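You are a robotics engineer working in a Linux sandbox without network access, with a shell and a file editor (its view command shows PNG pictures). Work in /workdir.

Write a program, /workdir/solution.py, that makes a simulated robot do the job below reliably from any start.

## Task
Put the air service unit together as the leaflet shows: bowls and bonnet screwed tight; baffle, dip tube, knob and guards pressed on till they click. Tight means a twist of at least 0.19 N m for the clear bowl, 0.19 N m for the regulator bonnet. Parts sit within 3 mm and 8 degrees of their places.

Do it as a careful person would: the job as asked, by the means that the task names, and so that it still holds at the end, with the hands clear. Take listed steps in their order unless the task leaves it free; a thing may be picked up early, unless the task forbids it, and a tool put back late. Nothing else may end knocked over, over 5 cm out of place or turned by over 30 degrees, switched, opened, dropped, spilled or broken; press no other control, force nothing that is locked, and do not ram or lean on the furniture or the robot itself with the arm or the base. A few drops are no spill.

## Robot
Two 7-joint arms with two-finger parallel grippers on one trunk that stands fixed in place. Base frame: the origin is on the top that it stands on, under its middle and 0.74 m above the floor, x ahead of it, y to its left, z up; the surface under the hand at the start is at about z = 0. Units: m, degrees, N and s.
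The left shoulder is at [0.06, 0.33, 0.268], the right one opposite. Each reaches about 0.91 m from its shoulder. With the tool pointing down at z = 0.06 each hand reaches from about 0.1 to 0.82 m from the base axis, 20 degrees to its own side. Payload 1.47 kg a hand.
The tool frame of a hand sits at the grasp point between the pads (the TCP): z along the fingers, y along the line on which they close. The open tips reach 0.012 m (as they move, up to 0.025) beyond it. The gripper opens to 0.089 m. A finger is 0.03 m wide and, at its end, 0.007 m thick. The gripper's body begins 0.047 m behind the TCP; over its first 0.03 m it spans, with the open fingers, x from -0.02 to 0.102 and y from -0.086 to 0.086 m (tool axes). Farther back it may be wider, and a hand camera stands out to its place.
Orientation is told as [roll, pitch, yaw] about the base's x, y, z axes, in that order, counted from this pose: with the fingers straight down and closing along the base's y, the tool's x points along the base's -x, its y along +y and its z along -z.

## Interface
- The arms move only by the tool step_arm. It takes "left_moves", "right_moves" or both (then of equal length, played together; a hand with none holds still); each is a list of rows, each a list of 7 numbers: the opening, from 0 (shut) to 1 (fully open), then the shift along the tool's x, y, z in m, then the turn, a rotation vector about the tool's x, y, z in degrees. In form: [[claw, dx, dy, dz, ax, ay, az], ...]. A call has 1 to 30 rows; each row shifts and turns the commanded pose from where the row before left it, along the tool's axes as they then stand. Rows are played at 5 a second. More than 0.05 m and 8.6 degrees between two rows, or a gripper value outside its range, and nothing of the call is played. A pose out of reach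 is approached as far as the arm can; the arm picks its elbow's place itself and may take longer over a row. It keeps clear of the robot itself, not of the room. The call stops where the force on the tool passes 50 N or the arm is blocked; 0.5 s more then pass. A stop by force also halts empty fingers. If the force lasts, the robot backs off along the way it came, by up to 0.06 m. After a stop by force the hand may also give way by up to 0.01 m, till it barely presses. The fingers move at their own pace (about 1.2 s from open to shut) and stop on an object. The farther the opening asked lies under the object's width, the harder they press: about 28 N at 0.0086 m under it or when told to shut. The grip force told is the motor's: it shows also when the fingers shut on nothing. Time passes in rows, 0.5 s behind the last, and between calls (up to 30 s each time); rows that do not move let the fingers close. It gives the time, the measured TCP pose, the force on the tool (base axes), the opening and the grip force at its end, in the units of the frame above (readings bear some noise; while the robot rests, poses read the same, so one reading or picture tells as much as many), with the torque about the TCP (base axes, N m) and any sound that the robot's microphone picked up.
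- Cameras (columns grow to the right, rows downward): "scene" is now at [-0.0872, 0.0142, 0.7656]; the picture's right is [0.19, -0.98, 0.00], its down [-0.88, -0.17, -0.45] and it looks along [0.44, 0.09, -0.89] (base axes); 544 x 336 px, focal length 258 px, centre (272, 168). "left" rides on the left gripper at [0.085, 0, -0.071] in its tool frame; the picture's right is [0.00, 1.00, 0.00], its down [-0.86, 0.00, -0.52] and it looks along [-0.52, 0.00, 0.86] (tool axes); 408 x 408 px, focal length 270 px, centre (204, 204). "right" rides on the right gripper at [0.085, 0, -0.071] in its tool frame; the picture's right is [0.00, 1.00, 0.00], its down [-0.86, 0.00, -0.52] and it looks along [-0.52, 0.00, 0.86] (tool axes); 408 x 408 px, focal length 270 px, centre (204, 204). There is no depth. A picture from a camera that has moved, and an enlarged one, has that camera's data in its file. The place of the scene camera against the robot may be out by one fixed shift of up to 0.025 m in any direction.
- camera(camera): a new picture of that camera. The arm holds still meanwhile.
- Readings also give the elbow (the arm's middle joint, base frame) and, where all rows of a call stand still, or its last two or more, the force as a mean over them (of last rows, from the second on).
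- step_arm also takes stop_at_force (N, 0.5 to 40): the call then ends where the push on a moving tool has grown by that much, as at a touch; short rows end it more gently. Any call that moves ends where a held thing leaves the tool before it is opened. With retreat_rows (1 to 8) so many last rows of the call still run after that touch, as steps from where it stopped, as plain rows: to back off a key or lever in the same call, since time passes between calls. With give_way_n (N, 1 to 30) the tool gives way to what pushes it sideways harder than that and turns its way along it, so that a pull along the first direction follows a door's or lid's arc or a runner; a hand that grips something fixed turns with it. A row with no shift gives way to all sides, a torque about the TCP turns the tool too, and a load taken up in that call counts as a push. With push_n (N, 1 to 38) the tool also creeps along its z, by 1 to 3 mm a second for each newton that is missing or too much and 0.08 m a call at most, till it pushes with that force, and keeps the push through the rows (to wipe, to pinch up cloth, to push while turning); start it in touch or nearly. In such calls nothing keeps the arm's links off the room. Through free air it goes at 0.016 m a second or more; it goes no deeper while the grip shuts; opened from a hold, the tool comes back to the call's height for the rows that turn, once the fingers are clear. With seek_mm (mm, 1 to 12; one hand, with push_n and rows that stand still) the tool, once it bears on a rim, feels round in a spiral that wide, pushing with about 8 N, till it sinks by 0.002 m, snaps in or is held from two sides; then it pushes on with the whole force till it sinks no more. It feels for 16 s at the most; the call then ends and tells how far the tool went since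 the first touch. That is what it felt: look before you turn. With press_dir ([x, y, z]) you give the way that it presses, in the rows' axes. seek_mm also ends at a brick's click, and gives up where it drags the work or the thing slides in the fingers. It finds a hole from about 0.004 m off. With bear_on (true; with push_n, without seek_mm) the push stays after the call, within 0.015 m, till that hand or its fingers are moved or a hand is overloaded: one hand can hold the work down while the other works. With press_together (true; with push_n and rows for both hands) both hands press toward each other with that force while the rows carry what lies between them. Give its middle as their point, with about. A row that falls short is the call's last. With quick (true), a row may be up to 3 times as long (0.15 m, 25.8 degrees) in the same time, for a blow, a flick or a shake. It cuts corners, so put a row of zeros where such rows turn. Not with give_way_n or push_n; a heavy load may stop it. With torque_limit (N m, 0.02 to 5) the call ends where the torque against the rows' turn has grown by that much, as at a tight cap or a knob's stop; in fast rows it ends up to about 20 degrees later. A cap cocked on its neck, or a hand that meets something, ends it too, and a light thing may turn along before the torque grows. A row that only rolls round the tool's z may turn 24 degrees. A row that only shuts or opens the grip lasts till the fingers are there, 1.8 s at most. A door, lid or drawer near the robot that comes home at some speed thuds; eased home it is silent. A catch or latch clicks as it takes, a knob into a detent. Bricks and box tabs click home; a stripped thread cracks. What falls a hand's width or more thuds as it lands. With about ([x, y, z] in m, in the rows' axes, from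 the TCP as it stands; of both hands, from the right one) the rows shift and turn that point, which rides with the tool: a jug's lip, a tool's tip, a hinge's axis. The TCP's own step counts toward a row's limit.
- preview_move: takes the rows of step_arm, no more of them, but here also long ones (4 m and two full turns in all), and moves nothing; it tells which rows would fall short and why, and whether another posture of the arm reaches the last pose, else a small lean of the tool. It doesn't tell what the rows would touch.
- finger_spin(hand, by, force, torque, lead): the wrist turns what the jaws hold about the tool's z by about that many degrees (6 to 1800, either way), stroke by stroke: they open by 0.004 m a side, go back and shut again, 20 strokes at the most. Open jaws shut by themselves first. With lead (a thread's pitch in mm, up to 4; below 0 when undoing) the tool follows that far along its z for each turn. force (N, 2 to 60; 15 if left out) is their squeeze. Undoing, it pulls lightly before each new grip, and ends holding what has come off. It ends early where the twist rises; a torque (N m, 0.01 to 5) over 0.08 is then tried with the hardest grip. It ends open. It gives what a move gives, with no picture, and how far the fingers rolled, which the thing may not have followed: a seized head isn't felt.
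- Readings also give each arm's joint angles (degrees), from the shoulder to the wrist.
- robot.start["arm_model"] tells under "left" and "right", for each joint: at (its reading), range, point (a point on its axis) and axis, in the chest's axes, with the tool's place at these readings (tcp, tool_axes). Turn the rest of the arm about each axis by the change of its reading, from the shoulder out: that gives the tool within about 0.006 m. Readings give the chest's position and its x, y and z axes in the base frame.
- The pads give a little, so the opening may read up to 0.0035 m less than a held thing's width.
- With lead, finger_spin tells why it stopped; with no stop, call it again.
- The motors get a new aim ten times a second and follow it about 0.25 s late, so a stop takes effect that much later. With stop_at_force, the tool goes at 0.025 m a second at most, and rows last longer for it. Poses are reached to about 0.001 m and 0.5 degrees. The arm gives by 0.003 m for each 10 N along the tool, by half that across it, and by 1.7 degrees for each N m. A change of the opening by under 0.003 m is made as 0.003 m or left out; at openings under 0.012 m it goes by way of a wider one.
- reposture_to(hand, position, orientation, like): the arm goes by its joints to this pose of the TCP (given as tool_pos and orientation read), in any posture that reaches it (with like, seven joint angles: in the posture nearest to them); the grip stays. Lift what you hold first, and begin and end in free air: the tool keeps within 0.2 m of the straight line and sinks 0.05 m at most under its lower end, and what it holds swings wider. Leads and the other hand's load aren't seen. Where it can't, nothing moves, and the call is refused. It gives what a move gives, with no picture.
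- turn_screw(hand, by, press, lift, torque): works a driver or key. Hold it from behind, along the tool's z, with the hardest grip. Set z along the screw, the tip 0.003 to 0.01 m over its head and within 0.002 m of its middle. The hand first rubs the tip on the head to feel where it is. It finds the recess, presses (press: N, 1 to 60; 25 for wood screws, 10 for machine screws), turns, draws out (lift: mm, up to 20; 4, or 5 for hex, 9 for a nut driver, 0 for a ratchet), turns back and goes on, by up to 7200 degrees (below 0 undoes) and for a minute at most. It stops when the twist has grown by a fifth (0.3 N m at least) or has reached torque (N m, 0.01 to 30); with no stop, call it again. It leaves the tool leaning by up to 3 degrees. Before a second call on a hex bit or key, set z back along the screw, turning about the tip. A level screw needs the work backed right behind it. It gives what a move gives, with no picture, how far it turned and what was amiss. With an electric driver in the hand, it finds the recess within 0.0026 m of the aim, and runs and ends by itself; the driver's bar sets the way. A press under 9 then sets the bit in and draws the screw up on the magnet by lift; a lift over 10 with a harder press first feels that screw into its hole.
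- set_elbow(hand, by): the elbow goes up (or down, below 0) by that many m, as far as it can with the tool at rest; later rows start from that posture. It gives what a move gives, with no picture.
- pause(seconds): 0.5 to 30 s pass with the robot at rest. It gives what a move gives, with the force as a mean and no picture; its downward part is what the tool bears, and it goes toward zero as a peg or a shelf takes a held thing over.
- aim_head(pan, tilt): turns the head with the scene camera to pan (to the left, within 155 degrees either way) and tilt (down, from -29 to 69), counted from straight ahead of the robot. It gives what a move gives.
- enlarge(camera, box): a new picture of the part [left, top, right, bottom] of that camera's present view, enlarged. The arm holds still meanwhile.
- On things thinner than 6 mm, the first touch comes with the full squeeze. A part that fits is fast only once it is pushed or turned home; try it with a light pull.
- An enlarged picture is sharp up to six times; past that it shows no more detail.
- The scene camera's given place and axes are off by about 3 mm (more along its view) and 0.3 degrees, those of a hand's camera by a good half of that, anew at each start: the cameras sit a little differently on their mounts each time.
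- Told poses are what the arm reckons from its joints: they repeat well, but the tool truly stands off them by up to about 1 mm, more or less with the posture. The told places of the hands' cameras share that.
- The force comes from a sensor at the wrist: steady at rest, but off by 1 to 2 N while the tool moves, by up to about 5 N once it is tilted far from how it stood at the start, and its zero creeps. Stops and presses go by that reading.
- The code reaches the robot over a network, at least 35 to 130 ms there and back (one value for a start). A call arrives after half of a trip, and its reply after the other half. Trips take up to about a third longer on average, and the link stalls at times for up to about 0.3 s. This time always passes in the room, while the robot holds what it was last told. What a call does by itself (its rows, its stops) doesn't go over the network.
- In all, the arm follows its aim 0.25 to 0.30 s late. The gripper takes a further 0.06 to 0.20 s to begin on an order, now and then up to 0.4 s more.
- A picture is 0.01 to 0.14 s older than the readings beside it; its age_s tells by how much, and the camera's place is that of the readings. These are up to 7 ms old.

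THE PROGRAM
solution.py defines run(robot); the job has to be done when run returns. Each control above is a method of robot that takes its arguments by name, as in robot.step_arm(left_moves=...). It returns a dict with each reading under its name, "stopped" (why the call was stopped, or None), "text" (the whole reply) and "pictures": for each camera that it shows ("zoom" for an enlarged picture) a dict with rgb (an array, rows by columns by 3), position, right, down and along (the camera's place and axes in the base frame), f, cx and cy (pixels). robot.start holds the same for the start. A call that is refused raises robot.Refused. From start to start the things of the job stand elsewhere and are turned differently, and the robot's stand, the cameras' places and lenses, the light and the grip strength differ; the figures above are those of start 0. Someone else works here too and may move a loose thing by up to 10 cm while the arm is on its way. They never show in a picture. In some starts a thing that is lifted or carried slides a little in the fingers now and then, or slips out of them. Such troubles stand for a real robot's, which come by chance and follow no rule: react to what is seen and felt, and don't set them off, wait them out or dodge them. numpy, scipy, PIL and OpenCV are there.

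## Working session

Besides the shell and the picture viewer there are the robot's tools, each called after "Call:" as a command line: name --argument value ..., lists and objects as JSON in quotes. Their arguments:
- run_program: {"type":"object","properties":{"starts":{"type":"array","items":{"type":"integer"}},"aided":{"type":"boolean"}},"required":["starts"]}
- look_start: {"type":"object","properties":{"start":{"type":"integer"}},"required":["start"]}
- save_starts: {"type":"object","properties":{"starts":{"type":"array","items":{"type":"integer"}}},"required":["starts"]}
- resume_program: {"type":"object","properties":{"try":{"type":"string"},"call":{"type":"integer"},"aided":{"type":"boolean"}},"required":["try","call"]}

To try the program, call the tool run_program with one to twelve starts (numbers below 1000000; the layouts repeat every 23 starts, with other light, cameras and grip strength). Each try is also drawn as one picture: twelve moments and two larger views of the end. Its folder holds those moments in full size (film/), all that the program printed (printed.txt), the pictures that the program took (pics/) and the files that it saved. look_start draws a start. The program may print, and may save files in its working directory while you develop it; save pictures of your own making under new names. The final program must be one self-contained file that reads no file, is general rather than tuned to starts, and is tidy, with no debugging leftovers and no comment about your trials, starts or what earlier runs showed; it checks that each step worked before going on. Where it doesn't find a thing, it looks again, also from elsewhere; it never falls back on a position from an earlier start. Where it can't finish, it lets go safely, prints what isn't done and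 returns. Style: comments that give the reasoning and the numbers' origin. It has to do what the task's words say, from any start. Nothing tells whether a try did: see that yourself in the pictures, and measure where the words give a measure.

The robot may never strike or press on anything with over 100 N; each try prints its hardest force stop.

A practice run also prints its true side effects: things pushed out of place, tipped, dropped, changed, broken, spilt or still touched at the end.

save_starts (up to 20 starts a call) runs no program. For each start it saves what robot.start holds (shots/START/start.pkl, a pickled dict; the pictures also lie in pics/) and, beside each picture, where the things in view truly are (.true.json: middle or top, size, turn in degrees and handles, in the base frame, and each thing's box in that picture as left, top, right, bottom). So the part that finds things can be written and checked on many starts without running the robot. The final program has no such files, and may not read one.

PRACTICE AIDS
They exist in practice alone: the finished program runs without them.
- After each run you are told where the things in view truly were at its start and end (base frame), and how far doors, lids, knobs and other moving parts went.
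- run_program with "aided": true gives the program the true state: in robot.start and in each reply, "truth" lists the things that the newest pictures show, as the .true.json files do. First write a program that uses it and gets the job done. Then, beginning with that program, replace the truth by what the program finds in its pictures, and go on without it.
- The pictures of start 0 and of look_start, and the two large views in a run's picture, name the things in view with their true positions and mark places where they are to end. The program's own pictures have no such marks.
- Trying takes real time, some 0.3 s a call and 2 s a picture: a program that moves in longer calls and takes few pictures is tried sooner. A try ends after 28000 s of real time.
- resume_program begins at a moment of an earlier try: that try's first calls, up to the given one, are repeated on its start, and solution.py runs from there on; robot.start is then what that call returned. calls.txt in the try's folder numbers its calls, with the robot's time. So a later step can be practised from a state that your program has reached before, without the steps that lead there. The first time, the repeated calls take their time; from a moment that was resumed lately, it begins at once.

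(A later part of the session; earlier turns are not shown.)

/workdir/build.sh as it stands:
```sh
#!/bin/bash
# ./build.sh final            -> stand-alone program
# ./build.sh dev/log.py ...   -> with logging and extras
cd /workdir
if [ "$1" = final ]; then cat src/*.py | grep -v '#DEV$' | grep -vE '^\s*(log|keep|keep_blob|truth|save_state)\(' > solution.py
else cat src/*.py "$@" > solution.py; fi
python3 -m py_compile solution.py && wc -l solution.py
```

```bash
cd /workdir && cat src/80_handling.py
```

```text
# ---------------------------------------------------------------- handling parts

SQUEEZE = 0.009   # an opening this far under a part's width gives the full grip


class Handler(Bench):
    """Finds parts, takes them and puts them down."""

    def __init__(self, robot):
        super().__init__(robot)
        self.planner = None

    def set_up(self, kinds):
        self.find_unit()
        self.room.parts = [Part(kind) for kind in kinds]
        self.planner = Planner(self.room, self.hands)
        for hand in sorted(self.hands, key=lambda hand: hand.chain.mirror * self.room.origin[1]):
            self.calibrate(hand)
        for hand in self.hands:
            self.park(hand)

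    # -- finding

    def look_down_on(self, spot, yaw):
        for hand in sorted(self.hands, key=lambda hand: norm(hand.chain.points[0] - spot)):
            offs = np.array([0, 30, -30, 60, -60, 90, -90] * 2)
            axes = np.array([leaning(lean, yaw + off) for lean, off in zip([25] * 7 + [0] * 7, offs)])
            positions = spot - axes @ (hand.camera[0] + 0.4 * hand.camera[1][:, 2])
            try:
                self.park(hand.other)
                hand.go(positions, axes, costs=np.abs(offs) / 90 + np.repeat([0, 0.3], 7), gap=FULL_GAP)
                hand.open(FULL_GAP)
                look_round(hand)
                return
            except Trouble:
                continue

    def search(self, missing):
        """Look over the mat, from more and more places, till `missing()` lists no part."""
        for part in missing():
            if part.base is None and part.last_seen is not None:
                self.look_down_on(flat(part.last_seen), 0)
        for hand in self.hands:
            if missing():
                self.park(hand)
                hand.open(FULL_GAP)
                look_round(hand)
        spots = [(0.1, -0.38), (0.1, 0.38), (0.1, 0), (-0.15, 0), (-0.2, -0.2), (-0.2, 0.2), (-0.2, -0.47), (-0.2, 0.47)]
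        for yaw in (0, 90, -90):
            for x, y in spots:
                if missing():
                    self.look_down_on(self.room.place([x, y, 0]), yaw)

    def survey(self, wanted):
        """Account for every part. One that stays hidden is given up until its turn comes: its
        neighbour may be gone by then."""
        def missing():
            return [part for part in self.room.parts if part.base is None
                    and (not part.given_up or part.kind is wanted and not self.room.at_hand(wanted))]

        self.search(missing)
        for part in missing():
            part.given_up = True
        if not self.room.at_hand(wanted):
            raise Trouble(f"the {wanted.name} is not to be found")

    # -- taking and putting down

    def take(self, pick):
        part, hand, grip, axes = pick.part, pick.hand, pick.grip, pick.axes
        self.park(hand.other)
        hand.open(grip.gap + MARGIN)
        part.base, part.axis = pick.end
        hand.travel(pick.posture, (grip.tool_at(part.base, axes) + HOVER * Z, axes))
        if look_round(hand) or not second_look(hand, part):
            raise Trouble("things are not where they seemed to be")
        with hand.dipping():
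            try:
                for rise in (0.035, 0):
                    pose = measure(hand, part) if in_sight(hand, part, part.base, part.axis) else (part.base, part.axis)
                    if pose is None:
                        raise Trouble(f"the {part.kind.name} is not where it was")
                    part.base, part.axis = pose
                    if abs(part.axis[2]) < 0.99:
                        axes = swing(flat(axes @ grip.axis), flat(part.axis)) @ axes
                    if not hand.feel(grip.tool_at(part.base, axes) + rise * Z, axes):
                        raise Trouble(f"the fingers met something on the way to the {part.kind.name}")
                hand.open(grip.gap - SQUEEZE)
                log("gripped", part.kind.name, hand.gap * 1000, grip.gap * 1000, hand.reading("grip_force"), (hand.pose[0] - hand.aim[0]) * 1000, hand.reading("force"))
                if not -0.005 < hand.gap - grip.gap < 0.002:
                    raise Trouble(f"the fingers did not close on the {part.kind.name} as they should")
            except Trouble:
                part.lose()
                hand.open(grip.gap + MARGIN)
                raise
            position, axes = hand.pose
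            part.grip, part.marks = Grip((part.base - position) @ axes * [1, 0, 1], grip.axis, grip.gap), None
            hand.part, hand.lean_down, part.hand = part, pick.lean_down, hand
            self.check_grip(hand)
        self.check_grip(hand)

    def check_grip(self, hand):
        """Whether the part still sits in the fingers as it was taken. One that has slid is to be put
        down and taken anew, which is surer than going by an estimate of how it sits now."""
        part, moved = hand.part, False
        if in_sight(hand, part, *hand.held()):
            if part.marks is None:
                part.marks = GripMarks(hand)
            else:
                moved = part.marks.moved(hand)
        if moved:
            hand.still(5)   # time for the fingers to close, should they be empty
            hand.lean_down = hand.lean_down or 0
            log("slid", part.kind.name)
        hand.check_hold()
        return not moved

    def let_go(self, hand):
        part = hand.part
        part.base, part.axis = hand.held()
        hand.open(part.grip.gap + MARGIN)
        hand.part = part.hand = None

    def put_down(self, hand):
        """Set the held part on a free spot. The last 35 mm are felt for, since it may hang lower
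        than it was taken by up to the length of the pads."""
        part = hand.part
        hand.travel_to_any(self.planner.put_down(part, hand, part.grip, hand.lean_down, hand.pose[0]))
        hand.check_hold()
        if look_round(hand):
            raise Trouble("things are not where they seemed to be")
        position = hand.aim[0] - HOVER * Z
        with hand.dipping():
            if not hand.feel(position + 0.035 * Z):
                raise Trouble(f"something is in the way of the {part.kind.name}")
            hand.feel(position - 0.006 * Z, step=0.002)
            log("put down", part.kind.name, (hand.pose[0] - position) * 1000, hand.reading("force"), true_in_hand(hand))
            hand.check_hold()
            self.let_go(hand)
        tilt = math.radians(min(part.kind.rests, key=lambda rest: abs(rest - angle(part.axis, Z))))
        part.axis = unit(flat(part.axis) + 1e-9 * X) * math.sin(tilt) + Z * math.cos(tilt)
        part.base = flat(part.base) + part.shape.lift(part.axis) * Z

    def fetch(self, kind):
        """Get a part of this kind to hang upright from a hand; returns the hand."""
        for _ in range(6):
            for hand in self.hands:
                if hand.part and hand.lean_down is None:
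                    return hand
                if hand.part:
                    self.put_down(hand)
            self.survey(kind)
            pick = self.planner.plan(self.room.at_hand(kind))
            log("plan", kind.name, pick.hand.side, pick.cost, pick.lean, pick.lean_down, pick.grip.base * 1000, pick.grip.gap * 1000, pick.posture)
            self.take(pick)
        raise Trouble(f"the {kind.name} won't stand up")

    def take_stock(self):
        """After trouble: a hand that has lost its part opens, and the part counts as missing."""
        for hand in self.hands:
            if hand.part:
                hand.still(5)
                if not hand.holds():
                    hand.part.lose()
                    hand.open(FULL_GAP)
```

```bash
cd /workdir && cat src/90_job.py
```

```text
# ---------------------------------------------------------------- the job

@dataclass
class Step:
    kind: Kind
    station: str
    seat: float      # height of the part's foot when it is home, in mm
    how: str = "set"
    rest: float = 0  # how far above its seat the hand can set it down, in mm


# The leaflet's order. The seats follow from the heights of the bosses and of the parts below.
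STEPS = [Step(RING, "filter", 66), Step(ELEMENT, "filter", 76), Step(BAFFLE, "filter", 110, "press", 2),
         Step(DIP_TUBE, "oiler", 66, "press", 1.5),
         Step(POPPET_SPRING, "regulator", 56, rest=20), Step(POPPET, "regulator", 71), Step(DIAPHRAGM, "regulator", 82),
         Step(MAIN_SPRING, "regulator", 87), Step(BUTTON, "regulator", 117), Step(BONNET, "regulator", 72, "screw", 6),
         Step(KNOB, "regulator", 134, "press", 2),
         Step(BOWL, "filter", 56, "screw", 6), Step(BOWL, "oiler", 56, "screw", 6),
         Step(GUARD, "filter", 56, "press", 1.5), Step(GUARD, "oiler", 56, "press", 1.5)]

PITCH = 2        # mm; the threads are three turns long
TIGHT = 0.3      # N m; half as much again as the 0.19 that is asked for
ATTEMPTS = 12    # at each step


class Fitter(Handler):
    """Puts the parts on the unit."""

    def top_of(self, station):
        """The height of the highest thing on a station."""
        centre = self.room.station(station)
        return max([STATION_SHAPES[station].height] + [part.base[2] + part.shape.height for part in self.room.parts
                                                       if part.fitted and norm(flat(part.base - centre)) < 0.02])

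    def seat(self, hand, step, above=0.0):
        """Each hand goes by where it saw the stations itself, which takes out its own errors."""
        return hand.stations[step.station] + (step.seat + above) * MM * Z

    def come_over(self, hand, step):
        """Bring the hand to where it would hold the part 30 mm over all that is on its station."""
        grip, rest = hand.part.grip if hand.part else upright_grip(step.kind), self.seat(hand, step, step.rest)
        rise = self.top_of(step.station) - rest[2] + 0.03
        axes = np.array([leaning(0, yaw) for yaw in YAWS])
        positions = grip.tool_at(rest, axes)
        beside = [solid for solid in self.room.solids() if norm(flat(solid.centre - rest)) > 0.02 and solid.reach < 0.1 or solid.reach > 0.2]
        ways = hand.approaches(positions, axes, gripper_balls(grip.gap + 0.008), beside, rise)
        hand.travel_to_any([(positions[k] + rise * Z, axes[k], posture) for _, k, posture in ways])

    def lower(self, hand, step, seek):
        """Lower the held part onto its station; tells whether it got down. The fits are close, so
        it often stops on a chamfer: a light push that gives way sideways takes it in."""
        position = hand.part.grip.tool_at(self.seat(hand, step, step.rest), hand.aim[1])

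        def left_to_go():
            return hand.pose[0][2] - position[2] if hand.holds() else 0

        hand.feel(hand.aim[0] - 0.015 * Z)
        hand.feel(position - 0.004 * Z, step=0.002)
        log("lowered", step.kind.name, (hand.pose[0] - position) * 1000, hand.reading("force"), hand.reading("moment"))
        before = math.inf
        while 0.0025 < left_to_go() < before - 0.001:
            before = left_to_go()
            if before > 0.015:
                hand.push(8, 3, give_way_n=2)
                hand.feel(flat(hand.aim[0]) + (position[2] - 0.004) * Z, step=0.002)
            if left_to_go() > 0.0025:
                hand.push(8, 8, give_way_n=2)
            log("eased", (hand.pose[0] - position) * 1000, hand.reading("force"), hand.reading("orientation"))
        if seek and left_to_go() > 0.0025:
            hand.push(8, 5, seek_mm=3)
            log("sought", (hand.pose[0] - position) * 1000, hand.reading("force"), hand.reading("orientation"))
        return left_to_go() < 0.0025

    def seen_on_station(self, hand, step, above):
        """Whether the part's outline shows that far above its seat, give or take 3 mm."""
        seat, shape, boss = self.seat(hand, step, above), step.kind.shape, self.room.station("regulator")
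        picture = close_up(hand, seat + shape.height / 2 * Z, 0.012 + 0.55 * shape.diagonal)
        screens = hand.fingers() + [Tube(boss, boss + RIMS["regulator"][0] * Z, 0.02, 0.008)]
        base, _, share = fit_shape([picture], shape, seat, Z, shifts([X, Y], 0.001) + shifts([Z], 0.002), screens,
                                   widths=(10, 7, 5, 3, 2))
        log("sits", step.kind.name, (base - seat) * 1000, share, true_at(step, seat))
        keep_seat(picture, step, seat, hand)  #DEV
        return share > 0.3 and abs(base[2] - seat[2]) < 0.003

    def check_station(self, hand, step, above):
        """Look at the station, and from two more sides if need be."""
        for _ in range(3):
            if self.seen_on_station(hand, step, above):
                return True
            facings = [turn(Z, yaw) @ hand.aim[1] for yaw in (120, -120, 70, -70)]
            hand.go([hand.aim[0]] * len(facings), facings, costs=(0, 0.3, 0.6, 0.6))
        return False

    def place(self, step, seek):
        """Fetch the part and leave it on its station; returns the hand."""
        hand = self.fetch(step.kind)
        part = hand.part
        self.come_over(hand, step)
        if not self.check_grip(hand):
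            raise Trouble(f"the {step.kind.name} has slid in the fingers")
        save_state(self)
        with hand.dipping():
            if not self.lower(hand, step, seek):
                hand.lean_down = 0
                raise Trouble(f"the {step.kind.name} does not go down")
            felt = hand.holds()
            self.let_go(hand)
        part.base, part.axis, part.fitted = self.room.station(step.station) + step.seat * MM * Z, Z, True
        hand.open(FULL_GAP)
        if not self.check_station(hand, step, step.rest if step.how != "set" else 0):
            # It may have come off. If it isn't on the mat either, what the fingers felt decides.
            seat = part.base
            part.lose()
            self.search(lambda: [part] * (part.base is None))
            if part.base is not None or not felt:
                raise Trouble(f"the {step.kind.name} did not stay on the unit")
            part.base, part.axis, part.fitted = seat, Z, True
        return hand

    def press(self, hand, step, since):
        """Press the part home with the fingertips, harder and harder till it clicks. The pads'
        friction would not do for that. A guard is reached on either side of its bowl."""
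        gap = 2 * BOWL.shape.radius + 0.001 if step.kind is GUARD else 0
        home = self.seat(hand, step) + (step.kind.shape.height + tip_reach(gap)) * Z
        how = dict(give_way_n=3) if step.kind is not GUARD else dict(give_way_n=6) if step.station == "filter" else {}
        hand.open(gap + MARGIN if gap else 0)
        hand.feel(home + 0.008 * Z)
        hand.open(gap)
        free = hand.feel(home - 0.005 * Z, step=0.002)
        log("touch", (hand.pose[0] - home) * 1000, free, hand.gap)
        if free or hand.pose[0][2] > home[2] + 0.009:
            raise Trouble(f"the {step.kind.name} is not where it is to be pressed")
        for force in (14, 18, 22, 26, 30, 34, 38, 38):
            if not self.link.clicked(since):
                hand.push(force, 8, **how)
                log("press", force, (hand.pose[0] - home) * 1000, hand.reading("force"), hand.reading("orientation"), hand.gap)
        if not self.link.clicked(since):
            raise Trouble(f"the {step.kind.name} did not click")

    def spin(self, hand, degrees, **how):
        reply = self.link.call("finger_spin", hand=hand.side, by=degrees, lead=math.copysign(PITCH, degrees), force=20, **how)
        hand.aim, hand.opening = (hand.pose[0], frame(-Z, hand.pose[1][:, 0])), hand.gap
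        log("spun", reply["fingers rolled"], hand.pose[0] * 1000, hand.reading("orientation"))
        return abs(reply["fingers rolled"]), "torque" in (reply["stopped"] or "")

    def screw(self, hand, step):
        """Turn the part down till the twist reaches TIGHT. If it does so well before the thread's
        three turns are made, the part is cocked and is backed off."""
        grip = upright_grip(step.kind)
        hand.open(grip.gap + MARGIN)
        if not hand.feel(grip.tool_at(self.seat(hand, step, step.rest), hand.aim[1])):
            raise Trouble(f"the fingers can't get round the {step.kind.name}")
        rolled, tight = 0, False
        for _ in range(6):
            if not tight and rolled < 5 * 360:
                more, tight = self.spin(hand, 1440, torque=TIGHT)
                rolled += more
        if tight and rolled < 2.4 * 360:
            self.spin(hand, -rolled - 180, torque=2 * TIGHT)
            hand.open(grip.gap + MARGIN)
            raise Trouble(f"the {step.kind.name} jammed in its thread")
        if not tight:
            raise Trouble(f"the {step.kind.name} did not take its thread")

    def complete(self, step):
        hand, since = None, len(self.link.sounds)
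        for attempt in range(ATTEMPTS):
            save_state(self)
            try:
                hand = hand or self.place(step, seek=attempt > 0)
                if step.how != "set":
                    if attempt or norm(flat(hand.aim[0] - self.seat(hand, step))) > 0.01:
                        self.come_over(hand, step)
                    with hand.dipping():
                        if step.how == "press":
                            self.press(hand, step, since)
                        else:
                            self.screw(hand, step)
                    hand.open(FULL_GAP)
                    self.seen_on_station(hand, step, 0)
                return
            except Trouble as trouble:
                print(f"{step.kind.name}: {trouble}")
                self.take_stock()
        raise Trouble(f"gave up on the {step.kind.name}")


def run(robot):
    fitter = Fitter(robot)
    fitter.set_up([step.kind for step in STEPS])
    for step in STEPS:
        fitter.complete(step)
    for hand in fitter.hands:
        fitter.park(hand)
```

```bash
cd /workdir && ./build.sh dev/log.py && cat src/10_geometry.py src/20_parts.py
```

```text
2047 solution.py
import math
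from contextlib import contextmanager
from dataclasses import dataclass
from functools import cache

import cv2
import numpy as np
from scipy.ndimage import binary_fill_holes
from scipy.optimize import least_squares
from scipy.sparse.csgraph import dijkstra
from scipy.spatial import ConvexHull
from scipy.spatial.transform import Rotation

MM = 0.001
X, Y, Z = np.eye(3)
TOOL_DOWN = np.diag([-1.0, 1.0, -1.0])   # the pose that the robot calls [0, 0, 0]


class Trouble(Exception):
    """A step went wrong in a way that a new attempt may mend."""


class NoWay(Trouble):
    """An arm can't get to a posture; it stands in free air, and another posture may do."""


# ---------------------------------------------------------------- geometry

def norm(v):
    return float(np.linalg.norm(v))


def unit(v):
    return np.asarray(v, float) / norm(v)


def flat(v):
    """The level part of a vector or point."""
    return np.array([v[0], v[1], 0.0])


def heading(degrees):
    return np.array([math.cos(math.radians(degrees)), math.sin(math.radians(degrees)), 0.0])


def turn(axis, degrees):
    return Rotation.from_rotvec(unit(axis) * degrees, degrees=True).as_matrix()


def angle(a, b):
    return math.degrees(math.atan2(norm(np.cross(a, b)), float(np.dot(a, b))))


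def swing(a, b):
    """The shortest rotation that takes direction a to direction b."""
    axis = np.cross(a, b)
    return np.eye(3) if norm(axis) < 1e-9 else turn(axis, angle(a, b))


def frame(z, x):
    """Axes with the given z, and x as near to the given one as it can be."""
    z = unit(z)
    if norm(np.cross(z, x)) < 1e-9:
        x = np.roll(z, 1) * [1, -1, 1]
    x = unit(x - np.dot(x, z) * z)
    return np.stack([x, np.cross(z, x), z], 1)


def circle(axis, count):
    """Unit vectors all round an axis."""
    a = np.linspace(0, 2 * np.pi, count, endpoint=False)
    return np.stack([np.cos(a), np.sin(a), 0 * a], 1) @ frame(axis, X).T


def spaced(a, b, count):
    return np.linspace(np.asarray(a, float), np.asarray(b, float), count)


class Box:
    def __init__(self, low, high, origin=np.zeros(3), axes=np.eye(3)):
        low, high = np.array(low, float), np.array(high, float)
        self.centre, self.axes, self.half = origin + axes @ (low + high) / 2, axes, (high - low) / 2
        self.reach = norm(self.half)

    def distance(self, points):
        d = np.abs((points - self.centre) @ self.axes) - self.half
        return np.linalg.norm(np.maximum(d, 0), axis=-1) + np.minimum(d.max(-1), 0)

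    def points(self):
        return self.centre + (np.mgrid[-1:1:5j, -1:1:5j, -1:1:5j].reshape(3, -1).T * self.half) @ self.axes.T


class Rod:
    """A solid cylinder between two points."""

    def __init__(self, a, b, radius):
        a, b = np.array(a, float), np.array(b, float)
        self.centre, self.axis, self.radius, self.half = (a + b) / 2, unit(b - a), radius, norm(b - a) / 2
        self.reach = math.hypot(radius, self.half)

    def distance(self, points):
        d = points - self.centre
        along = d @ self.axis
        out = np.sqrt(np.maximum((d * d).sum(-1) - along * along, 0)) - self.radius
        over = np.abs(along) - self.half
        return np.hypot(np.maximum(out, 0), np.maximum(over, 0)) + np.minimum(np.maximum(out, over), 0)

    def points(self):
        along = np.linspace(-self.half, self.half, 6)[:, None, None] * self.axis
        return (self.centre + along + self.radius * circle(self.axis, 16)).reshape(-1, 3)


class Tube(Rod):
    def __init__(self, a, b, radius, bore):
        super().__init__(a, b, radius)
        self.bore = bore

    def distance(self, points):
        return np.maximum(super().distance(points), self.bore - np.linalg.norm(np.cross(points - self.centre, self.axis), axis=-1))


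def distance_to(solids, points, within=0.08):
    """Distance of each point from the nearest solid, exact up to `within`."""
    cloud = points.reshape(-1, 3)
    low, high = cloud.min(0), cloud.max(0)
    best = np.full(len(cloud), within)
    for solid in solids:
        reach = solid.reach + within
        if norm(solid.centre - np.clip(solid.centre, low, high)) < reach:
            near = ((cloud - solid.centre) ** 2).sum(1) < reach ** 2
            best[near] = np.minimum(best[near], solid.distance(cloud[near]))
    return best.reshape(points.shape[:-1])


# ---------------------------------------------------------------- the parts

class Shape:
    """A turned part, given by its outer profile: (radius, height) in mm from the foot up."""

    def __init__(self, *profile):
        points = np.array([(0, profile[0][1]), *profile, (0, profile[-1][1])], float) * MM
        self.r, self.h = points.T
        self.height, self.radius = self.h[-1], self.r.max()
        self.diagonal = math.hypot(2 * self.radius, self.height)
        levels = np.linspace(0, self.height, 200)
        self.bulk = float(np.average(levels, weights=self.radius_at(levels) ** 2))   # height of its middle

    def radius_at(self, h):
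        return np.interp(h, self.h + np.arange(len(self.h)) * 1e-9, self.r, left=0, right=0)

    def widest(self, low, high):
        return float(self.radius_at(np.linspace(low, high, 40)).max())

    def solids(self, base, axis):
        steps = [i for i in range(len(self.h) - 1) if self.h[i + 1] - self.h[i] > 1.4 * MM]
        tops = [self.h[i] for i in steps[1:]] + [self.height]
        feet = [self.h[0]] + tops[:-1]
        return [Rod(base + foot * axis, base + top * axis, max(self.r[i], self.r[i + 1]))
                for i, foot, top in zip(steps, feet, tops)]

    def surface(self, base, axis, around=16):
        """Points on the profile's corners, all the way round."""
        return base + self.h[1:-1, None, None] * axis + self.r[1:-1, None, None] * circle(axis, around)

    def lift(self, axis):
        """How high the foot's middle is when the part rests on the table with this axis."""
        return float((self.r * norm(flat(axis)) - self.h * axis[2]).max())

    def rests(self):
        """The tilts at which it can rest: the sides of its section's hull that have the middle
        of its bulk well over them."""
        section = np.stack([np.concatenate([self.r, -self.r]), np.tile(self.h, 2)], 1)
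        hull, tilts = ConvexHull(section), set()
        for (a, b), (across, along, offset) in zip(section[hull.simplices], hull.equations):
            over = np.dot([0, self.bulk] - a, unit(b - a))
            if min(over, norm(b - a) - over) > 0.1 * abs(self.bulk * along + offset):
                tilts.add(round(math.degrees(math.atan2(abs(across), -along))))
        return sorted(tilts)

    def outline(self, base, axis, eye, pitch):
        """Points about `pitch` apart on the silhouette seen from `eye`, and their tangents."""
        axes = frame(axis, eye - base)
        ex, _, ez = (eye - base) @ axes
        r, h = self.r, self.h
        length = np.hypot(np.diff(r), np.diff(h))
        tr, th = np.diff(r) / length, np.diff(h) / length
        found = []
        for i in range(len(length)):
            # A cone's flank shows as the two lines along which the view grazes it.
            cos = (r[i] + tr[i] * (ez - h[i]) / th[i]) / max(ex, 1e-9) if th[i] > 0 else 2
            if abs(cos) < 1:
                s = np.arange(pitch / 2, length[i], pitch)
                for sin in (math.sqrt(1 - cos * cos), -math.sqrt(1 - cos * cos)):
                    tangent = np.array([tr[i] * cos, tr[i] * sin, th[i]])
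                    points = [r[i] * cos, r[i] * sin, h[i]] + s[:, None] * tangent
                    found.append(np.hstack([points, np.tile(tangent, (len(s), 1))]))
            # An outer corner shows where one of its faces is turned to the eye and one away.
            if i > 0 and tr[i - 1] * th[i] - th[i - 1] * tr[i] > 0:
                a = np.linspace(0, 2 * np.pi, max(12, int(2 * np.pi * r[i] / pitch)), endpoint=False)
                facing = [th[k] * (ex * np.cos(a) - r[i]) - tr[k] * (ez - h[i]) > 0 for k in (i - 1, i)]
                a = a[facing[0] != facing[1]]
                found.append(np.stack([r[i] * np.cos(a), r[i] * np.sin(a), h[i] + 0 * a,
                                       -np.sin(a), np.cos(a), 0 * a], 1))
        found = np.vstack(found)
        rays = [ex, 0, ez] - found[:, :3]
        rays /= np.linalg.norm(rays, axis=1, keepdims=True)
        steps = np.linspace(0, 1, 48)[1:] ** 1.5 * self.diagonal
        way = found[:, None, :3] + steps[:, None] * rays[:, None]
        hidden = (np.hypot(way[..., 0], way[..., 1]) < self.radius_at(way[..., 2]) - 0.1 * MM).any(1)
        return base + found[~hidden, :3] @ axes.T, found[~hidden, 3:] @ axes.T


class Kind:
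    """A kind of part. The fingertips are `hold` above its foot when it is held for fitting. Up to
    the height `clear` it hardly shows against the mat, and from the height `brass` on it is of
    brass (all in mm). The keywords bound the shares of the colours that it shows in a picture."""

    def __init__(self, name, profile, hold, reversible=False, clear=0, brass=0, **colours):
        self.name, self.shape, self.reversible = name, Shape(*profile), reversible
        self.hold, self.clear, self.brass = hold * MM, clear * MM, brass * MM
        self.colours = dict(red=(0, 0.02), warm=(0, 0.02), green=(0, 0.02), blue=(0, 0.02)) | colours
        self.rests = [tilt for tilt in self.shape.rests() if tilt <= 90 or not reversible]

    def likeness(self, shares):
        amiss = sum(max(low - shares[colour], shares[colour] - high, 0) for colour, (low, high) in self.colours.items())
        return math.exp(-amiss / 0.1)


# Outlines and colours as measured in enlarged pictures of the parts. Brass may glare nearly white.
MUCH, SOME, LITTLE = (0.35, 1), (0, 0.35), (0, 0.12)
RING = Kind("swirl ring", [(16.3, 0), (17, 0.7), (17, 9.3), (16.3, 10)], 2, True, warm=MUCH)
ELEMENT = Kind("filter element", [(12.4, 0), (13, 0.6), (13, 33.4), (12.4, 34)], 12, True, warm=MUCH, red=LITTLE)
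BAFFLE = Kind("baffle", [(16, 0), (16, 3), (9, 3), (9, 16), (8, 17)], 5, dark=(0.25, 1))
DIP_TUBE = Kind("dip tube", [(9.5, 0), (10, 0.5), (10, 13.5), (9.5, 14), (4, 14), (4, 48), (6.4, 48), (7, 48.6),
                             (7, 58.8), (5.8, 60)], 44, brass=47.9, green=MUCH, warm=SOME)
POPPET_SPRING = Kind("poppet spring", [(6.8, 0), (7.3, 0.7), (7.3, 14.3), (6.8, 15)], 7, True)
POPPET = Kind("poppet", [(6.8, 0), (7.3, 0.5), (7.3, 9.5), (6.8, 10), (3, 10), (3, 17), (2, 18)], 11, warm=(0.08, 1))
DIAPHRAGM = Kind("diaphragm", [(20, 0), (20, 2.5), (14, 2.5), (14, 4.6), (13.6, 5), (7, 5), (7, 17.3), (5.3, 19)], 7,
                 dark=(0.25, 1))
MAIN_SPRING = Kind("main spring", [(9.5, 0), (10.4, 1.2), (10.4, 34.8), (9.5, 36)], 14, True, red=MUCH, warm=SOME)
BUTTON = Kind("spring button", [(12.5, 0), (13, 0.5), (13, 10), (12, 11)], 2, dark=LITTLE)
BONNET = Kind("bonnet", [(24.3, 0), (25, 0.7), (25, 18), (17.5, 26), (17.5, 63.3), (16.8, 64), (6, 64), (6, 74.5),
                         (4.5, 76)], 34, dark=MUCH)
KNOB = Kind("knob", [(18.3, 0), (19, 0.7), (19, 20.5), (17.5, 22)], 4, warm=MUCH, red=SOME)
BOWL = Kind("bowl", [(22, 0), (22, 82), (20.5, 86), (15, 89), (6, 89.5), (6, 93.5), (3, 93.5), (3, 99)], 52,
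            clear=80, brass=89.4, warm=(0, 0.2), dark=LITTLE)
GUARD = Kind("guard", [(25.2, 0), (25.6, 0.4), (25.6, 63.6), (25.2, 64)], 40, True, blue=MUCH)


class Part:
    """One part: where its foot is and which way it points, if that is known. While a hand holds
    it, `grip` tells the same in the tool's axes."""

    def __init__(self, kind):
        self.kind, self.shape = kind, kind.shape
        self.base = self.axis = self.hand = self.grip = self.marks = self.last_seen = None
        self.fitted = self.given_up = False

    def lose(self):
        """Forget where it is, but for a hint where to look first."""
        self.last_seen, self.base = self.base, None
        self.fitted = self.given_up = False
        if self.hand:
            self.last_seen = self.hand.pose[0]
            self.hand.part = self.hand = None

    def solids(self):
        return self.shape.solids(self.base, self.axis)

    def middle(self):
        return self.base + self.axis * self.shape.height / 2

    def silhouette(self, view, above=0.0):
        return view.silhouette(self.shape, self.base, self.axis, above)
```

```bash
cd /workdir && cat src/50_arm.py
```

```text
# ---------------------------------------------------------------- the arms

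FULL_GAP = 0.089
HALF_FINGER = 0.016   # half a finger's width
HOVER = 0.09          # the hand comes straight down on things from this far above them
TOUCH = 4.0           # N; above what the force reading is off by while the tool moves
SWINGS = (0, -35, 35, -70, 70)   # the elbow's places that are tried
DICE = np.random.default_rng(0)


def tip_reach(gap):
    """How far the tips stand beyond the TCP: the fingers swing on links 55 mm long, and reach
    farthest (25.7 mm) at an opening of 18 mm."""
    return 0.0257 - 0.055 + math.sqrt(0.055 ** 2 - ((gap - 0.018) / 2) ** 2)


def gripper_balls(gap):
    """Balls (x, y, z, radius in the tool's axes) that fill the gripper at this opening."""
    tip, pad = tip_reach(gap), gap / 2
    knuckle = (0.048 + 0.36 * gap, -0.040 - 0.33 * gap)
    side = [(x, pad + 0.0035, tip - z, 0.004) for x in np.linspace(-0.013, 0.013, 5)
            for z in (0.003, 0.009, 0.016, 0.024, 0.033, 0.042)]
    side += [(0, pad + 0.007, tip - z, 0.008) for z in (0.018, 0.028, 0.038)]
    side += [(0, y, z, 0.012) for y, z in spaced((pad + 0.009, tip - 0.047), knuckle, 4)]
    side += [(x, y, -0.055, 0.009) for x in (-0.015, 0.015) for y in (0.008, 0.025, 0.042)]
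    side += [(0, 0.030, -0.072, 0.025), (0, 0.022, -0.100, 0.032), (0, 0.015, -0.130, 0.037)]
    middle = [(0, 0, -0.072, 0.025), (-0.045, 0, -0.099, 0.027),   # palm, and the box on its back
              (0.094, 0, -0.081, 0.021), (0.07, 0, -0.097, 0.01), (0.05, 0, -0.11, 0.01)]   # camera
    return np.vstack([side, np.array(side) * [1, -1, 1, 1], middle])


def leaning(lean, yaw):
    """Tool axes with the camera toward the heading `yaw` and its side raised by `lean`."""
    return turn(Z, yaw) @ turn(Y, -lean) @ frame(-Z, X)


def carried(balls, positions, axes):
    """The centres of tool-fixed balls for a batch of tool poses."""
    return positions[:, None] + balls[:, :3] @ axes.transpose(0, 2, 1)


def nearest(a, a_radii, b, b_radii):
    """The least gap between two sets of balls, for each member of a batch."""
    square = (a * a).sum(-1)[..., :, None] + (b * b).sum(-1)[..., None, :] - 2 * a @ np.swapaxes(b, -1, -2)
    return (np.sqrt(np.maximum(square, 0)) - a_radii[:, None] - b_radii).min((-1, -2))


class Chain:
    """An arm's joints, from the model that the robot tells; works on batches of postures."""

    COLUMN, UPPER, FORE, WRIST = slice(0, 7), slice(7, 13), slice(13, 26), slice(26, 31)

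    def __init__(self, start, side):
        model, chest = start["arm_model"][side], np.array(start["chest axes"]).T
        self.at, (self.low, self.high) = np.array(model["at"]), np.array(model["range"]).T
        self.points = np.array(model["point"]) @ chest.T + start["chest position"]
        self.joints = np.array([unit(a) for a in model["axis"]]) @ chest.T
        self.tcp = chest @ model["tcp"] + start["chest position"]
        self.tool = Rotation.from_matrix(chest @ np.array(model["tool_axes"]).T).as_matrix()
        self.mirror = -1 if side == "left" else 1

    def forward(self, postures):
        """Joint points, joint axes, TCP and tool axes."""
        postures = np.atleast_2d(postures)
        rotation, shift = np.tile(np.eye(3), (len(postures), 1, 1)), np.zeros((len(postures), 3))
        points, joints = np.empty((2, len(postures), 7, 3))
        for j, (point, joint) in enumerate(zip(self.points, self.joints)):
            points[:, j], joints[:, j] = rotation @ point + shift, rotation @ joint
            by, cross = np.radians(postures[:, j] - self.at[j])[:, None, None], np.cross(np.eye(3), joint)
            rotation = rotation @ (np.eye(3) + np.sin(by) * cross + (1 - np.cos(by)) * (cross @ cross))
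            shift = points[:, j] - rotation @ point
        return points, joints, rotation @ self.tcp + shift, rotation @ self.tool

    def solve(self, positions, axes, postures, rounds=25):
        """Damped Newton steps to these tool poses. The third joint, which swings the elbow, is kept."""
        postures, free = np.array(postures, float), [0, 1, 3, 4, 5, 6]
        for _ in range(rounds):
            points, joints, tcp, tool = self.forward(postures)
            twist = Rotation.from_matrix(axes @ tool.transpose(0, 2, 1)).as_rotvec()
            miss = np.hstack([positions - tcp, 0.3 * twist])
            slopes = np.concatenate([np.cross(joints, tcp[:, None] - points), 0.3 * joints], 2)[:, free]
            step = np.linalg.solve(slopes @ slopes.transpose(0, 2, 1) + 1e-4 * np.eye(6), slopes @ miss[..., None])[..., 0]
            postures[:, free] += np.degrees(step / np.maximum(1, 2 * np.abs(step).max(1, keepdims=True)))
        postures[:, ::2] = (postures[:, ::2] + 180) % 360 - 180
        inside = ((postures > self.low + 6) & (postures < self.high - 6)).all(1)
        return postures, inside & (np.linalg.norm(miss, axis=1) < 5e-4)

    def postures(self, positions, axes, swings):
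        """Elbow-up postures that reach these poses, and the number of the pose that each reaches."""
        wrists = positions - 0.25 * axes[:, :, 2] - self.points[0]
        bearings = self.mirror * np.degrees(np.arctan2(wrists[:, 1], wrists[:, 0]))
        seeds = [(bearing - s, -10, s, 125, roll, 65, 0) for bearing in bearings for s in swings for roll in (-45, 45)]
        which = np.repeat(np.arange(len(positions)), 2 * len(swings))
        found, good = self.solve(positions[which], axes[which], seeds)
        good[1::2] &= ~(good[::2] & (np.abs(found[::2] - found[1::2]).max(1) < 2))
        return found[good], which[good]

    def balls(self, postures):
        """Balls that fill the arm (the links sit beside their joints), and the tool's pose."""
        points, joints, tcp, tool = self.forward(postures)
        shoulder, elbow, wrist, flange = points[:, 1], points[:, 3], points[:, 4], points[:, 6]
        up, fore = (points[:, 2] - shoulder) / 0.293, joints[:, 4] * self.mirror
        a, b, c = (joints[:, j] * self.mirror for j in (1, 3, 5))
        links = [(shoulder - 0.23 * Z, shoulder, 0.052, 6), (shoulder - 0.02 * a, shoulder, 0.052, 1),
                 (shoulder + 0.085 * a, shoulder + 0.085 * a + 0.12 * up, 0.052, 3),
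                 (shoulder + 0.13 * up, shoulder + 0.23 * up, 0.052, 3),
                 (elbow + 0.02 * b, elbow - 0.085 * b, 0.052, 3),
                 (elbow - 0.08 * b + 0.05 * fore, wrist - 0.25 * fore - 0.075 * b, 0.05, 2),
                 (wrist - 0.26 * fore, wrist - 0.14 * fore, 0.045, 4),
                 (wrist - 0.11 * fore - 0.045 * c, wrist - 0.07 * c, 0.04, 4),
                 (wrist, flange - 0.095 * tool[:, :, 2], 0.047, 3), (flange - 0.05 * tool[:, :, 2], flange, 0.042, 2)]
        centres = np.stack([p + k * (q - p) for p, q, _, n in links for k in np.linspace(0, 1, n)], 1)
        return centres, np.concatenate([[r] * n for _, _, r, n in links]), tcp, tool


class Hand:
    """One arm with its gripper and camera. `aim` is the commanded pose, which the robot keeps from
    call to call; the tool itself rests up to a millimetre off it."""

    def __init__(self, link, side):
        self.link, self.side, self.chain = link, side, Chain(link.reply, side)
        self.room = self.other = self.part = self.lean_down = self.parked = None
        self.aim, self.opening = self.pose, FULL_GAP
        self.fix, self.stations = np.zeros(6), None
        self.lens = Picture(link.reply["pictures"][side])
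        position, axes = self.pose
        self.camera = axes.T @ (self.lens.eye - position), axes.T @ self.lens.axes

    def reading(self, name):
        return np.array(self.link.reply[f"{self.side}_{name}"], float)

    @property
    def pose(self):
        turned = Rotation.from_euler("xyz", self.reading("orientation"), degrees=True)
        return self.reading("tool_pos"), turned.as_matrix() @ TOOL_DOWN

    @property
    def posture(self):
        return self.reading("joint angles")

    @property
    def gap(self):
        return float(self.reading("finger_gap"))

    def held(self):
        """Where the held part's foot is, and its axis."""
        position, axes = self.pose
        return position + axes @ self.part.grip.base, axes @ self.part.grip.axis

    def holds(self):
        """Whether the part is still between the pads. They give by up to 3.5 mm, and close by
        SQUEEZE on nothing."""
        return self.part is not None and self.gap > self.part.grip.gap - 0.005

    def check_hold(self):
        if not self.holds():
            raise Trouble(f"the {self.part.kind.name} slipped out of the fingers")

    # -- seeing

    def view(self, pose=None):
        position, axes = self.pose if pose is None else pose
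        return View(position + axes @ self.camera[0], axes @ self.camera[1], self.lens.f,
                    self.lens.middle, self.lens.size, self.fix)

    def look(self, points=None, box=None):
        """A picture from this hand, enlarged round the points or to the box if either is given. The
        camera's told place is off by a millimetre or two in a way that doesn't turn with the hand,
        so it is reckoned from the tool's instead."""
        picture = self.link.picture(self.side, box if points is None else self.view().box_round(points))
        picture.told_eye = self.pose[0] + picture.told_axes @ self.camera[1].T @ self.camera[0]
        picture.mount(self.fix)
        return picture

    def fingers(self):
        position, axes = self.pose
        tip, pad = tip_reach(self.gap), self.gap / 2
        return [Box((-HALF_FINGER, y, -0.05), (HALF_FINGER, y + 0.010, tip), position, axes)
                for y in (pad, -pad - 0.010)]

    def in_the_way(self):
        """Clouds of points whose hulls hide the gripper, and what it holds, in its own pictures."""
        position, axes = self.pose
        tip, pad = tip_reach(self.gap), self.gap / 2
        finger = [(pad, tip), (pad + 0.008, tip), (pad, tip - 0.05), (pad + 0.015, tip - 0.05), (pad + 0.015, tip - 0.014)]
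        links = [(pad, tip - 0.05), (pad + 0.004, tip - 0.034), (pad + 0.02, tip - 0.034), (0.004, -0.06),
                 (0.064 + 0.36 * self.gap, -0.032 - 0.33 * self.gap), (0.064 + 0.36 * self.gap, -0.08), (0.004, -0.08)]
        clouds = [[(x, side * y, z) for y, z in outline for x in (-half, half)]
                  for outline, half in ((finger, HALF_FINGER), (links, 0.02)) for side in (1, -1)]
        held = self.part.shape.solids(*self.held()) if self.part else []
        return [position + np.array(cloud) @ axes.T for cloud in clouds] + [solid.points() for solid in held]

    # -- keeping clear

    def robot_solids(self):
        """The mast, and the arms' feet with the plugs behind them."""
        feet = [flat(hand.chain.points[0]) for hand in (self, self.other)]
        return MAST + [Rod(foot, foot + 0.012 * Z, 0.065) for foot in feet] + [
            Box((-0.115, -0.03, 0), (0, 0.03, 0.065), foot) for foot in feet]

    def tool_balls(self, gap=None):
        balls = gripper_balls(self.gap if gap is None else gap)
        if self.part is None:
            return balls
        points = self.part.shape.surface(self.part.grip.base, self.part.grip.axis, 10).reshape(-1, 3)
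        return np.vstack([balls, np.hstack([points, np.full((len(points), 1), 2 * MM)])])

    def body(self, posture=None, with_tool=True):
        """The centres and radii of all this arm's balls."""
        centres, radii, tcp, tool = self.chain.balls(self.posture if posture is None else posture)
        balls = self.tool_balls()[:None if with_tool else 0]
        return np.vstack([centres[0], carried(balls, tcp, tool)[0]]), np.concatenate([radii, balls[:, 3]])

    def tool_slack(self, positions, axes, balls, solids):
        """How far the gripper stays from the solids and the robot's stand at each of these poses."""
        centres = carried(balls, positions, axes)
        gaps = np.minimum(distance_to(solids, centres), distance_to(self.robot_solids(), centres) - 0.008)
        return (gaps - balls[:, 3]).min(1)

    def arm_slack(self, postures, balls, other=None):
        """How far the arm stays from the room, from itself and from the other arm, less a margin
        for the coarseness of its balls."""
        centres, radii, tcp, tool = self.chain.balls(postures)
        moving, wrist, inner = slice(Chain.UPPER.start, None), Chain.WRIST, slice(0, Chain.UPPER.stop)
        gaps = np.minimum(distance_to(self.room.solids() + MAST, centres[:, moving], 0.15), centres[:, moving, 2])
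        slack = (gaps - radii[moving]).min(1) - 0.008
        coarse = balls[(balls[:, 3] > 5 * MM) | (np.arange(len(balls)) % 3 == 0)]
        hand = np.concatenate([centres[:, wrist], carried(coarse, tcp, tool)], 1)
        sizes = np.concatenate([radii[wrist], coarse[:, 3]])
        slack = np.minimum(slack, nearest(hand, sizes, centres[:, inner], radii[inner]) - 0.012)
        slack = np.minimum(slack, nearest(hand[:, 5:], sizes[5:], centres[:, Chain.FORE], radii[Chain.FORE]) - 0.012)
        whole = np.concatenate([centres[:, Chain.UPPER.start:wrist.start], hand], 1)
        sizes = np.concatenate([radii[Chain.UPPER.start:wrist.start], sizes])
        return np.minimum(slack, nearest(whole, sizes, *(other or self.other.body())) - 0.012)

    def slack(self, postures, gap=None):
        balls = self.tool_balls(gap)
        _, _, tcp, tool = self.chain.forward(postures)
        return np.minimum(self.arm_slack(postures, balls), self.tool_slack(tcp, tool, balls, self.room.solids() + [TABLE]))

    def strain(self, postures):
        """A cost for postures that are twisted, stretched, near a joint's end, near a singular wrist or far away."""
        room_left = np.minimum(postures - self.chain.low, self.chain.high - postures)
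        return (np.abs(postures[:, 2]) / 150 + np.maximum(0, np.abs(postures[:, 4]) - 70) / 60
                + np.maximum(0, 20 - room_left).sum(1) / 15 + np.maximum(0, 20 - np.abs(postures[:, 5])) / 20
                + np.maximum(0, 75 - postures[:, 3]) / 25 + np.abs(postures - self.posture).max(1) / 600)

    def options(self, positions, axes, swings=SWINGS, gap=None, least=0.015):
        """Clear postures for free-air poses: (cost, number of the pose, posture), best first."""
        postures, which = self.chain.postures(np.array(positions), np.array(axes), swings)
        if not len(postures):
            return []
        slack = self.slack(postures, gap)
        cost = self.strain(postures) + np.maximum(0, 0.04 - slack) * 25
        return [(cost[i], which[i], postures[i]) for i in np.argsort(cost) if slack[i] > least]

    def approaches(self, positions, axes, balls, solids, rise=HOVER):
        """Ways of coming straight down on these poses while the other hand is parked:
        (cost, number of the pose, posture above it), best first."""
        slack = self.tool_slack(positions, axes, balls, solids)
        for height in np.linspace(0, rise, 5)[1:]:
            clear = slack > 0.003
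            if clear.any():
                slack[clear] = np.minimum(slack[clear], self.tool_slack(positions[clear] + height * Z, axes[clear], balls, solids))
        clear = np.flatnonzero(slack > 0.003)
        if not len(clear):
            return []
        above, which = self.chain.postures(positions[clear] + rise * Z, axes[clear], SWINGS)
        if not len(above):
            return []
        which = clear[which]
        below, good = self.chain.solve(positions[which], axes[which], above, rounds=8)
        parked = self.other.body(self.other.parked)
        spare = np.minimum(self.arm_slack(above, balls, parked), self.arm_slack(below, balls, parked))
        good &= (spare > 0.005) & (np.abs(above - below).max(1) < 45)
        cost = ((self.strain(above) + self.strain(below)) / 2 + np.maximum(0, 0.04 - spare) * 25
                + np.maximum(0, 0.015 - slack[which]) * 120)
        return [(cost[i], which[i], above[i]) for i in np.argsort(cost) if good[i]]

    # -- moving through free air

    def route(self, goal):
        """A chain of postures to the goal with clear joint-space lines between them. The lines of a
        random road map are checked only as the shortest way comes to need them."""
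        start, pace = self.posture, np.array([0.5, 0.5, 0.35, 0.4, 0.25, 0.25, 0.1]) * math.pi / 180
        ends = self.slack(np.array([start, goal]))

        def clear(a, b):
            way = spaced(a, b, int(np.abs(b - a) @ pace / 0.012) + 2)
            need = np.minimum(0.02, np.minimum(ends[0] - 0.002 + 0.05 * np.abs(way - start) @ pace,
                                               ends[1] - 0.002 + 0.05 * np.abs(way - goal) @ pace))
            return (self.slack(way) > need).all()

        if clear(start, goal):
            return [goal]
        _, _, tcp, tool = self.chain.forward(np.array([start, goal] * 2))
        lifted, good = self.chain.solve(tcp + np.outer([0.07, 0.07, 0.16, 0.16], Z), tool, [start, goal] * 2)
        for spread in (15, 30, 50, 20, 40):
            nodes = start + DICE.random((90, 1)) * (goal - start) + DICE.normal(0, spread, (90, 7))
            nodes = np.clip(nodes - [0, 0, 0, spread / 2, 0, 0, 0], self.chain.low + 8, self.chain.high - 8)
            nodes = np.vstack([start, goal, lifted[good], nodes[self.slack(nodes) > 0.025]])
            length, known = np.abs(nodes[:, None] - nodes) @ pace + 0.15, set()
            for _ in range(150):
                before = dijkstra(length, indices=1, return_predecessors=True)[1]
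                if before[0] < 0:
                    break
                way = [0]
                while way[-1] != 1:
                    way.append(before[way[-1]])
                for a, b in zip(way, way[1:]):
                    if (a, b) not in known and not clear(nodes[a], nodes[b]):
                        length[a, b] = length[b, a] = 0
                        break
                    known.add((a, b))
                else:
                    return list(nodes[way[1:]])
        raise NoWay(f"the {self.side} arm finds no clear way")

    def travel(self, goal, pose=None):
        """Go to a posture; `pose` is the tool's exact pose there."""
        route = self.route(goal)
        while route:
            _, _, tcp, tool = self.chain.forward(spaced(self.posture, route[0], 9))
            # The robot takes a joint-space line only if the tool stays near the straight one;
            # a line that it doesn't take is halved.
            bulge = np.linalg.norm(tcp - spaced(tcp[0], tcp[-1], 9), axis=1).max()
            position, axes = (tcp[-1], tool[-1]) if len(route) > 1 or pose is None else pose
            if bulge < 0.12 and tcp[:, 2].min() > min(tcp[0, 2], tcp[-1, 2]) - 0.03 and self.reposture(position, axes, route[0]):
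                route.pop(0)
            elif np.abs(route[0] - self.posture).max() > 15:
                route.insert(0, (self.posture + route[0]) / 2)
            else:
                raise NoWay(f"the robot won't move its {self.side} arm that way")

    def travel_to_any(self, ways):
        """Go to the first of these (position, axes, posture) to which there is a way."""
        for position, axes, posture in ways[:5]:
            try:
                return self.travel(posture, (position, axes))
            except NoWay:
                continue
        raise NoWay(f"the {self.side} hand can't get where it should")

    def reposture(self, position, axes, posture):
        """One joint-space line; tells whether the robot took it."""
        angles = Rotation.from_matrix(axes @ TOOL_DOWN).as_euler("xyz", degrees=True)
        try:
            self.link.call("reposture_to", hand=self.side, position=position.tolist(),
                           orientation=angles.tolist(), like=posture.tolist())
        except Trouble:
            return False
        if self.link.reply["stopped"] or norm(self.pose[0] - position) > 0.01:
            self.aim = self.pose
            raise Trouble(f"the {self.side} arm was stopped on its way")
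        self.aim = position, axes
        return True

    def go(self, positions, axes, costs=None, **how):
        """Go to the best of these free-air poses that can be reached."""
        options = self.options(positions, axes, **how)
        if costs is not None:
            options.sort(key=lambda option: option[0] + costs[option[1]])
        self.travel_to_any([(positions[k], axes[k], posture) for _, k, posture in options])

    # -- moving along straight lines

    def rows(self, position, axes, step):
        start, facing = self.aim
        twist = Rotation.from_matrix(facing.T @ axes).as_rotvec(degrees=True)
        count = max(1, math.ceil(norm(position - start) / step), math.ceil(norm(twist) / 7))
        each, rows = Rotation.from_rotvec(twist / count, degrees=True).as_matrix(), []
        for _ in range(count):
            rows.append([self.opening / FULL_GAP, *(facing.T @ (position - start) / count), *(twist / count)])
            facing = facing @ each
        return np.array(rows).tolist()

    def play(self, rows, **how):
        return self.link.call("step_arm", **{f"{self.side}_moves": rows}, **how)

    def move(self, position, axes=None, step=0.02, **how):
        """Move in a straight line; tells whether the tool got there without being stopped."""
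        start, axes = self.aim[0], self.aim[1] if axes is None else axes
        rows = self.rows(position, axes, step)
        for first in range(0, len(rows), 30):
            if self.play(rows[first:first + 30], **how)["stopped"]:
                # A stop leaves the aim on the line, as far along as the tool got.
                way = (position - start) / max(norm(position - start), 1e-9)
                along = start + way * np.dot(self.pose[0] - start, way)
                self.aim = (along, axes) if angle(axes[:, 0], self.pose[1][:, 0]) < 1 else self.pose
                break
        else:
            self.aim = position, axes
        if norm(self.pose[0] - self.aim[0]) > 0.012:
            self.aim = self.pose
            return False
        return not self.link.reply["stopped"]

    def feel(self, position, axes=None, step=0.005):
        """Move slowly, and stop at a touch; tells whether the way was free."""
        return self.move(position, axes, step, stop_at_force=TOUCH)

    def rise_to(self, height):
        self.move(flat(self.aim[0]) + height * Z, step=0.015)

    @contextmanager
    def dipping(self):
        """Whatever happens meanwhile, the hand comes straight up again to this height."""
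        height = self.aim[0][2]
        try:
            yield
        finally:
            self.rise_to(height)

    def still(self, rows, **how):
        return self.play([[self.opening / FULL_GAP, 0, 0, 0, 0, 0, 0]] * rows, **how)

    def open(self, gap):
        before, self.opening = self.opening, float(np.clip(gap, 0, FULL_GAP))
        if self.opening != before:
            self.still(1)

    def push(self, force, rows, **how):
        """Creep along the fingers till they push with this force."""
        self.still(rows, push_n=force, **how)
        self.aim = self.pose[0], self.aim[1]


class Link:
    """The robot's controls, with the newest reply and the sounds heard so far."""

    def __init__(self, robot):
        self.robot, self.reply, self.sounds = robot, robot.start, []

    def call(self, control, **arguments):
        try:
            reply = getattr(self.robot, control)(**arguments)
        except self.robot.Refused as refusal:
            raise Trouble(f"{control} was refused: {refusal}") from None
        self.reply = {**self.reply, **reply}
        if reply.get("heard"):
            self.sounds.append(str(reply["heard"]))
        return reply

    def clicked(self, since):
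        return any("snap" in sound or "click" in sound for sound in self.sounds[since:])

    def picture(self, camera, box=None):
        if box is None:
            return Picture(self.call("camera", camera=camera)["pictures"][camera])
        return Picture(self.call("enlarge", camera=camera, box=box)["pictures"]["zoom"])
```

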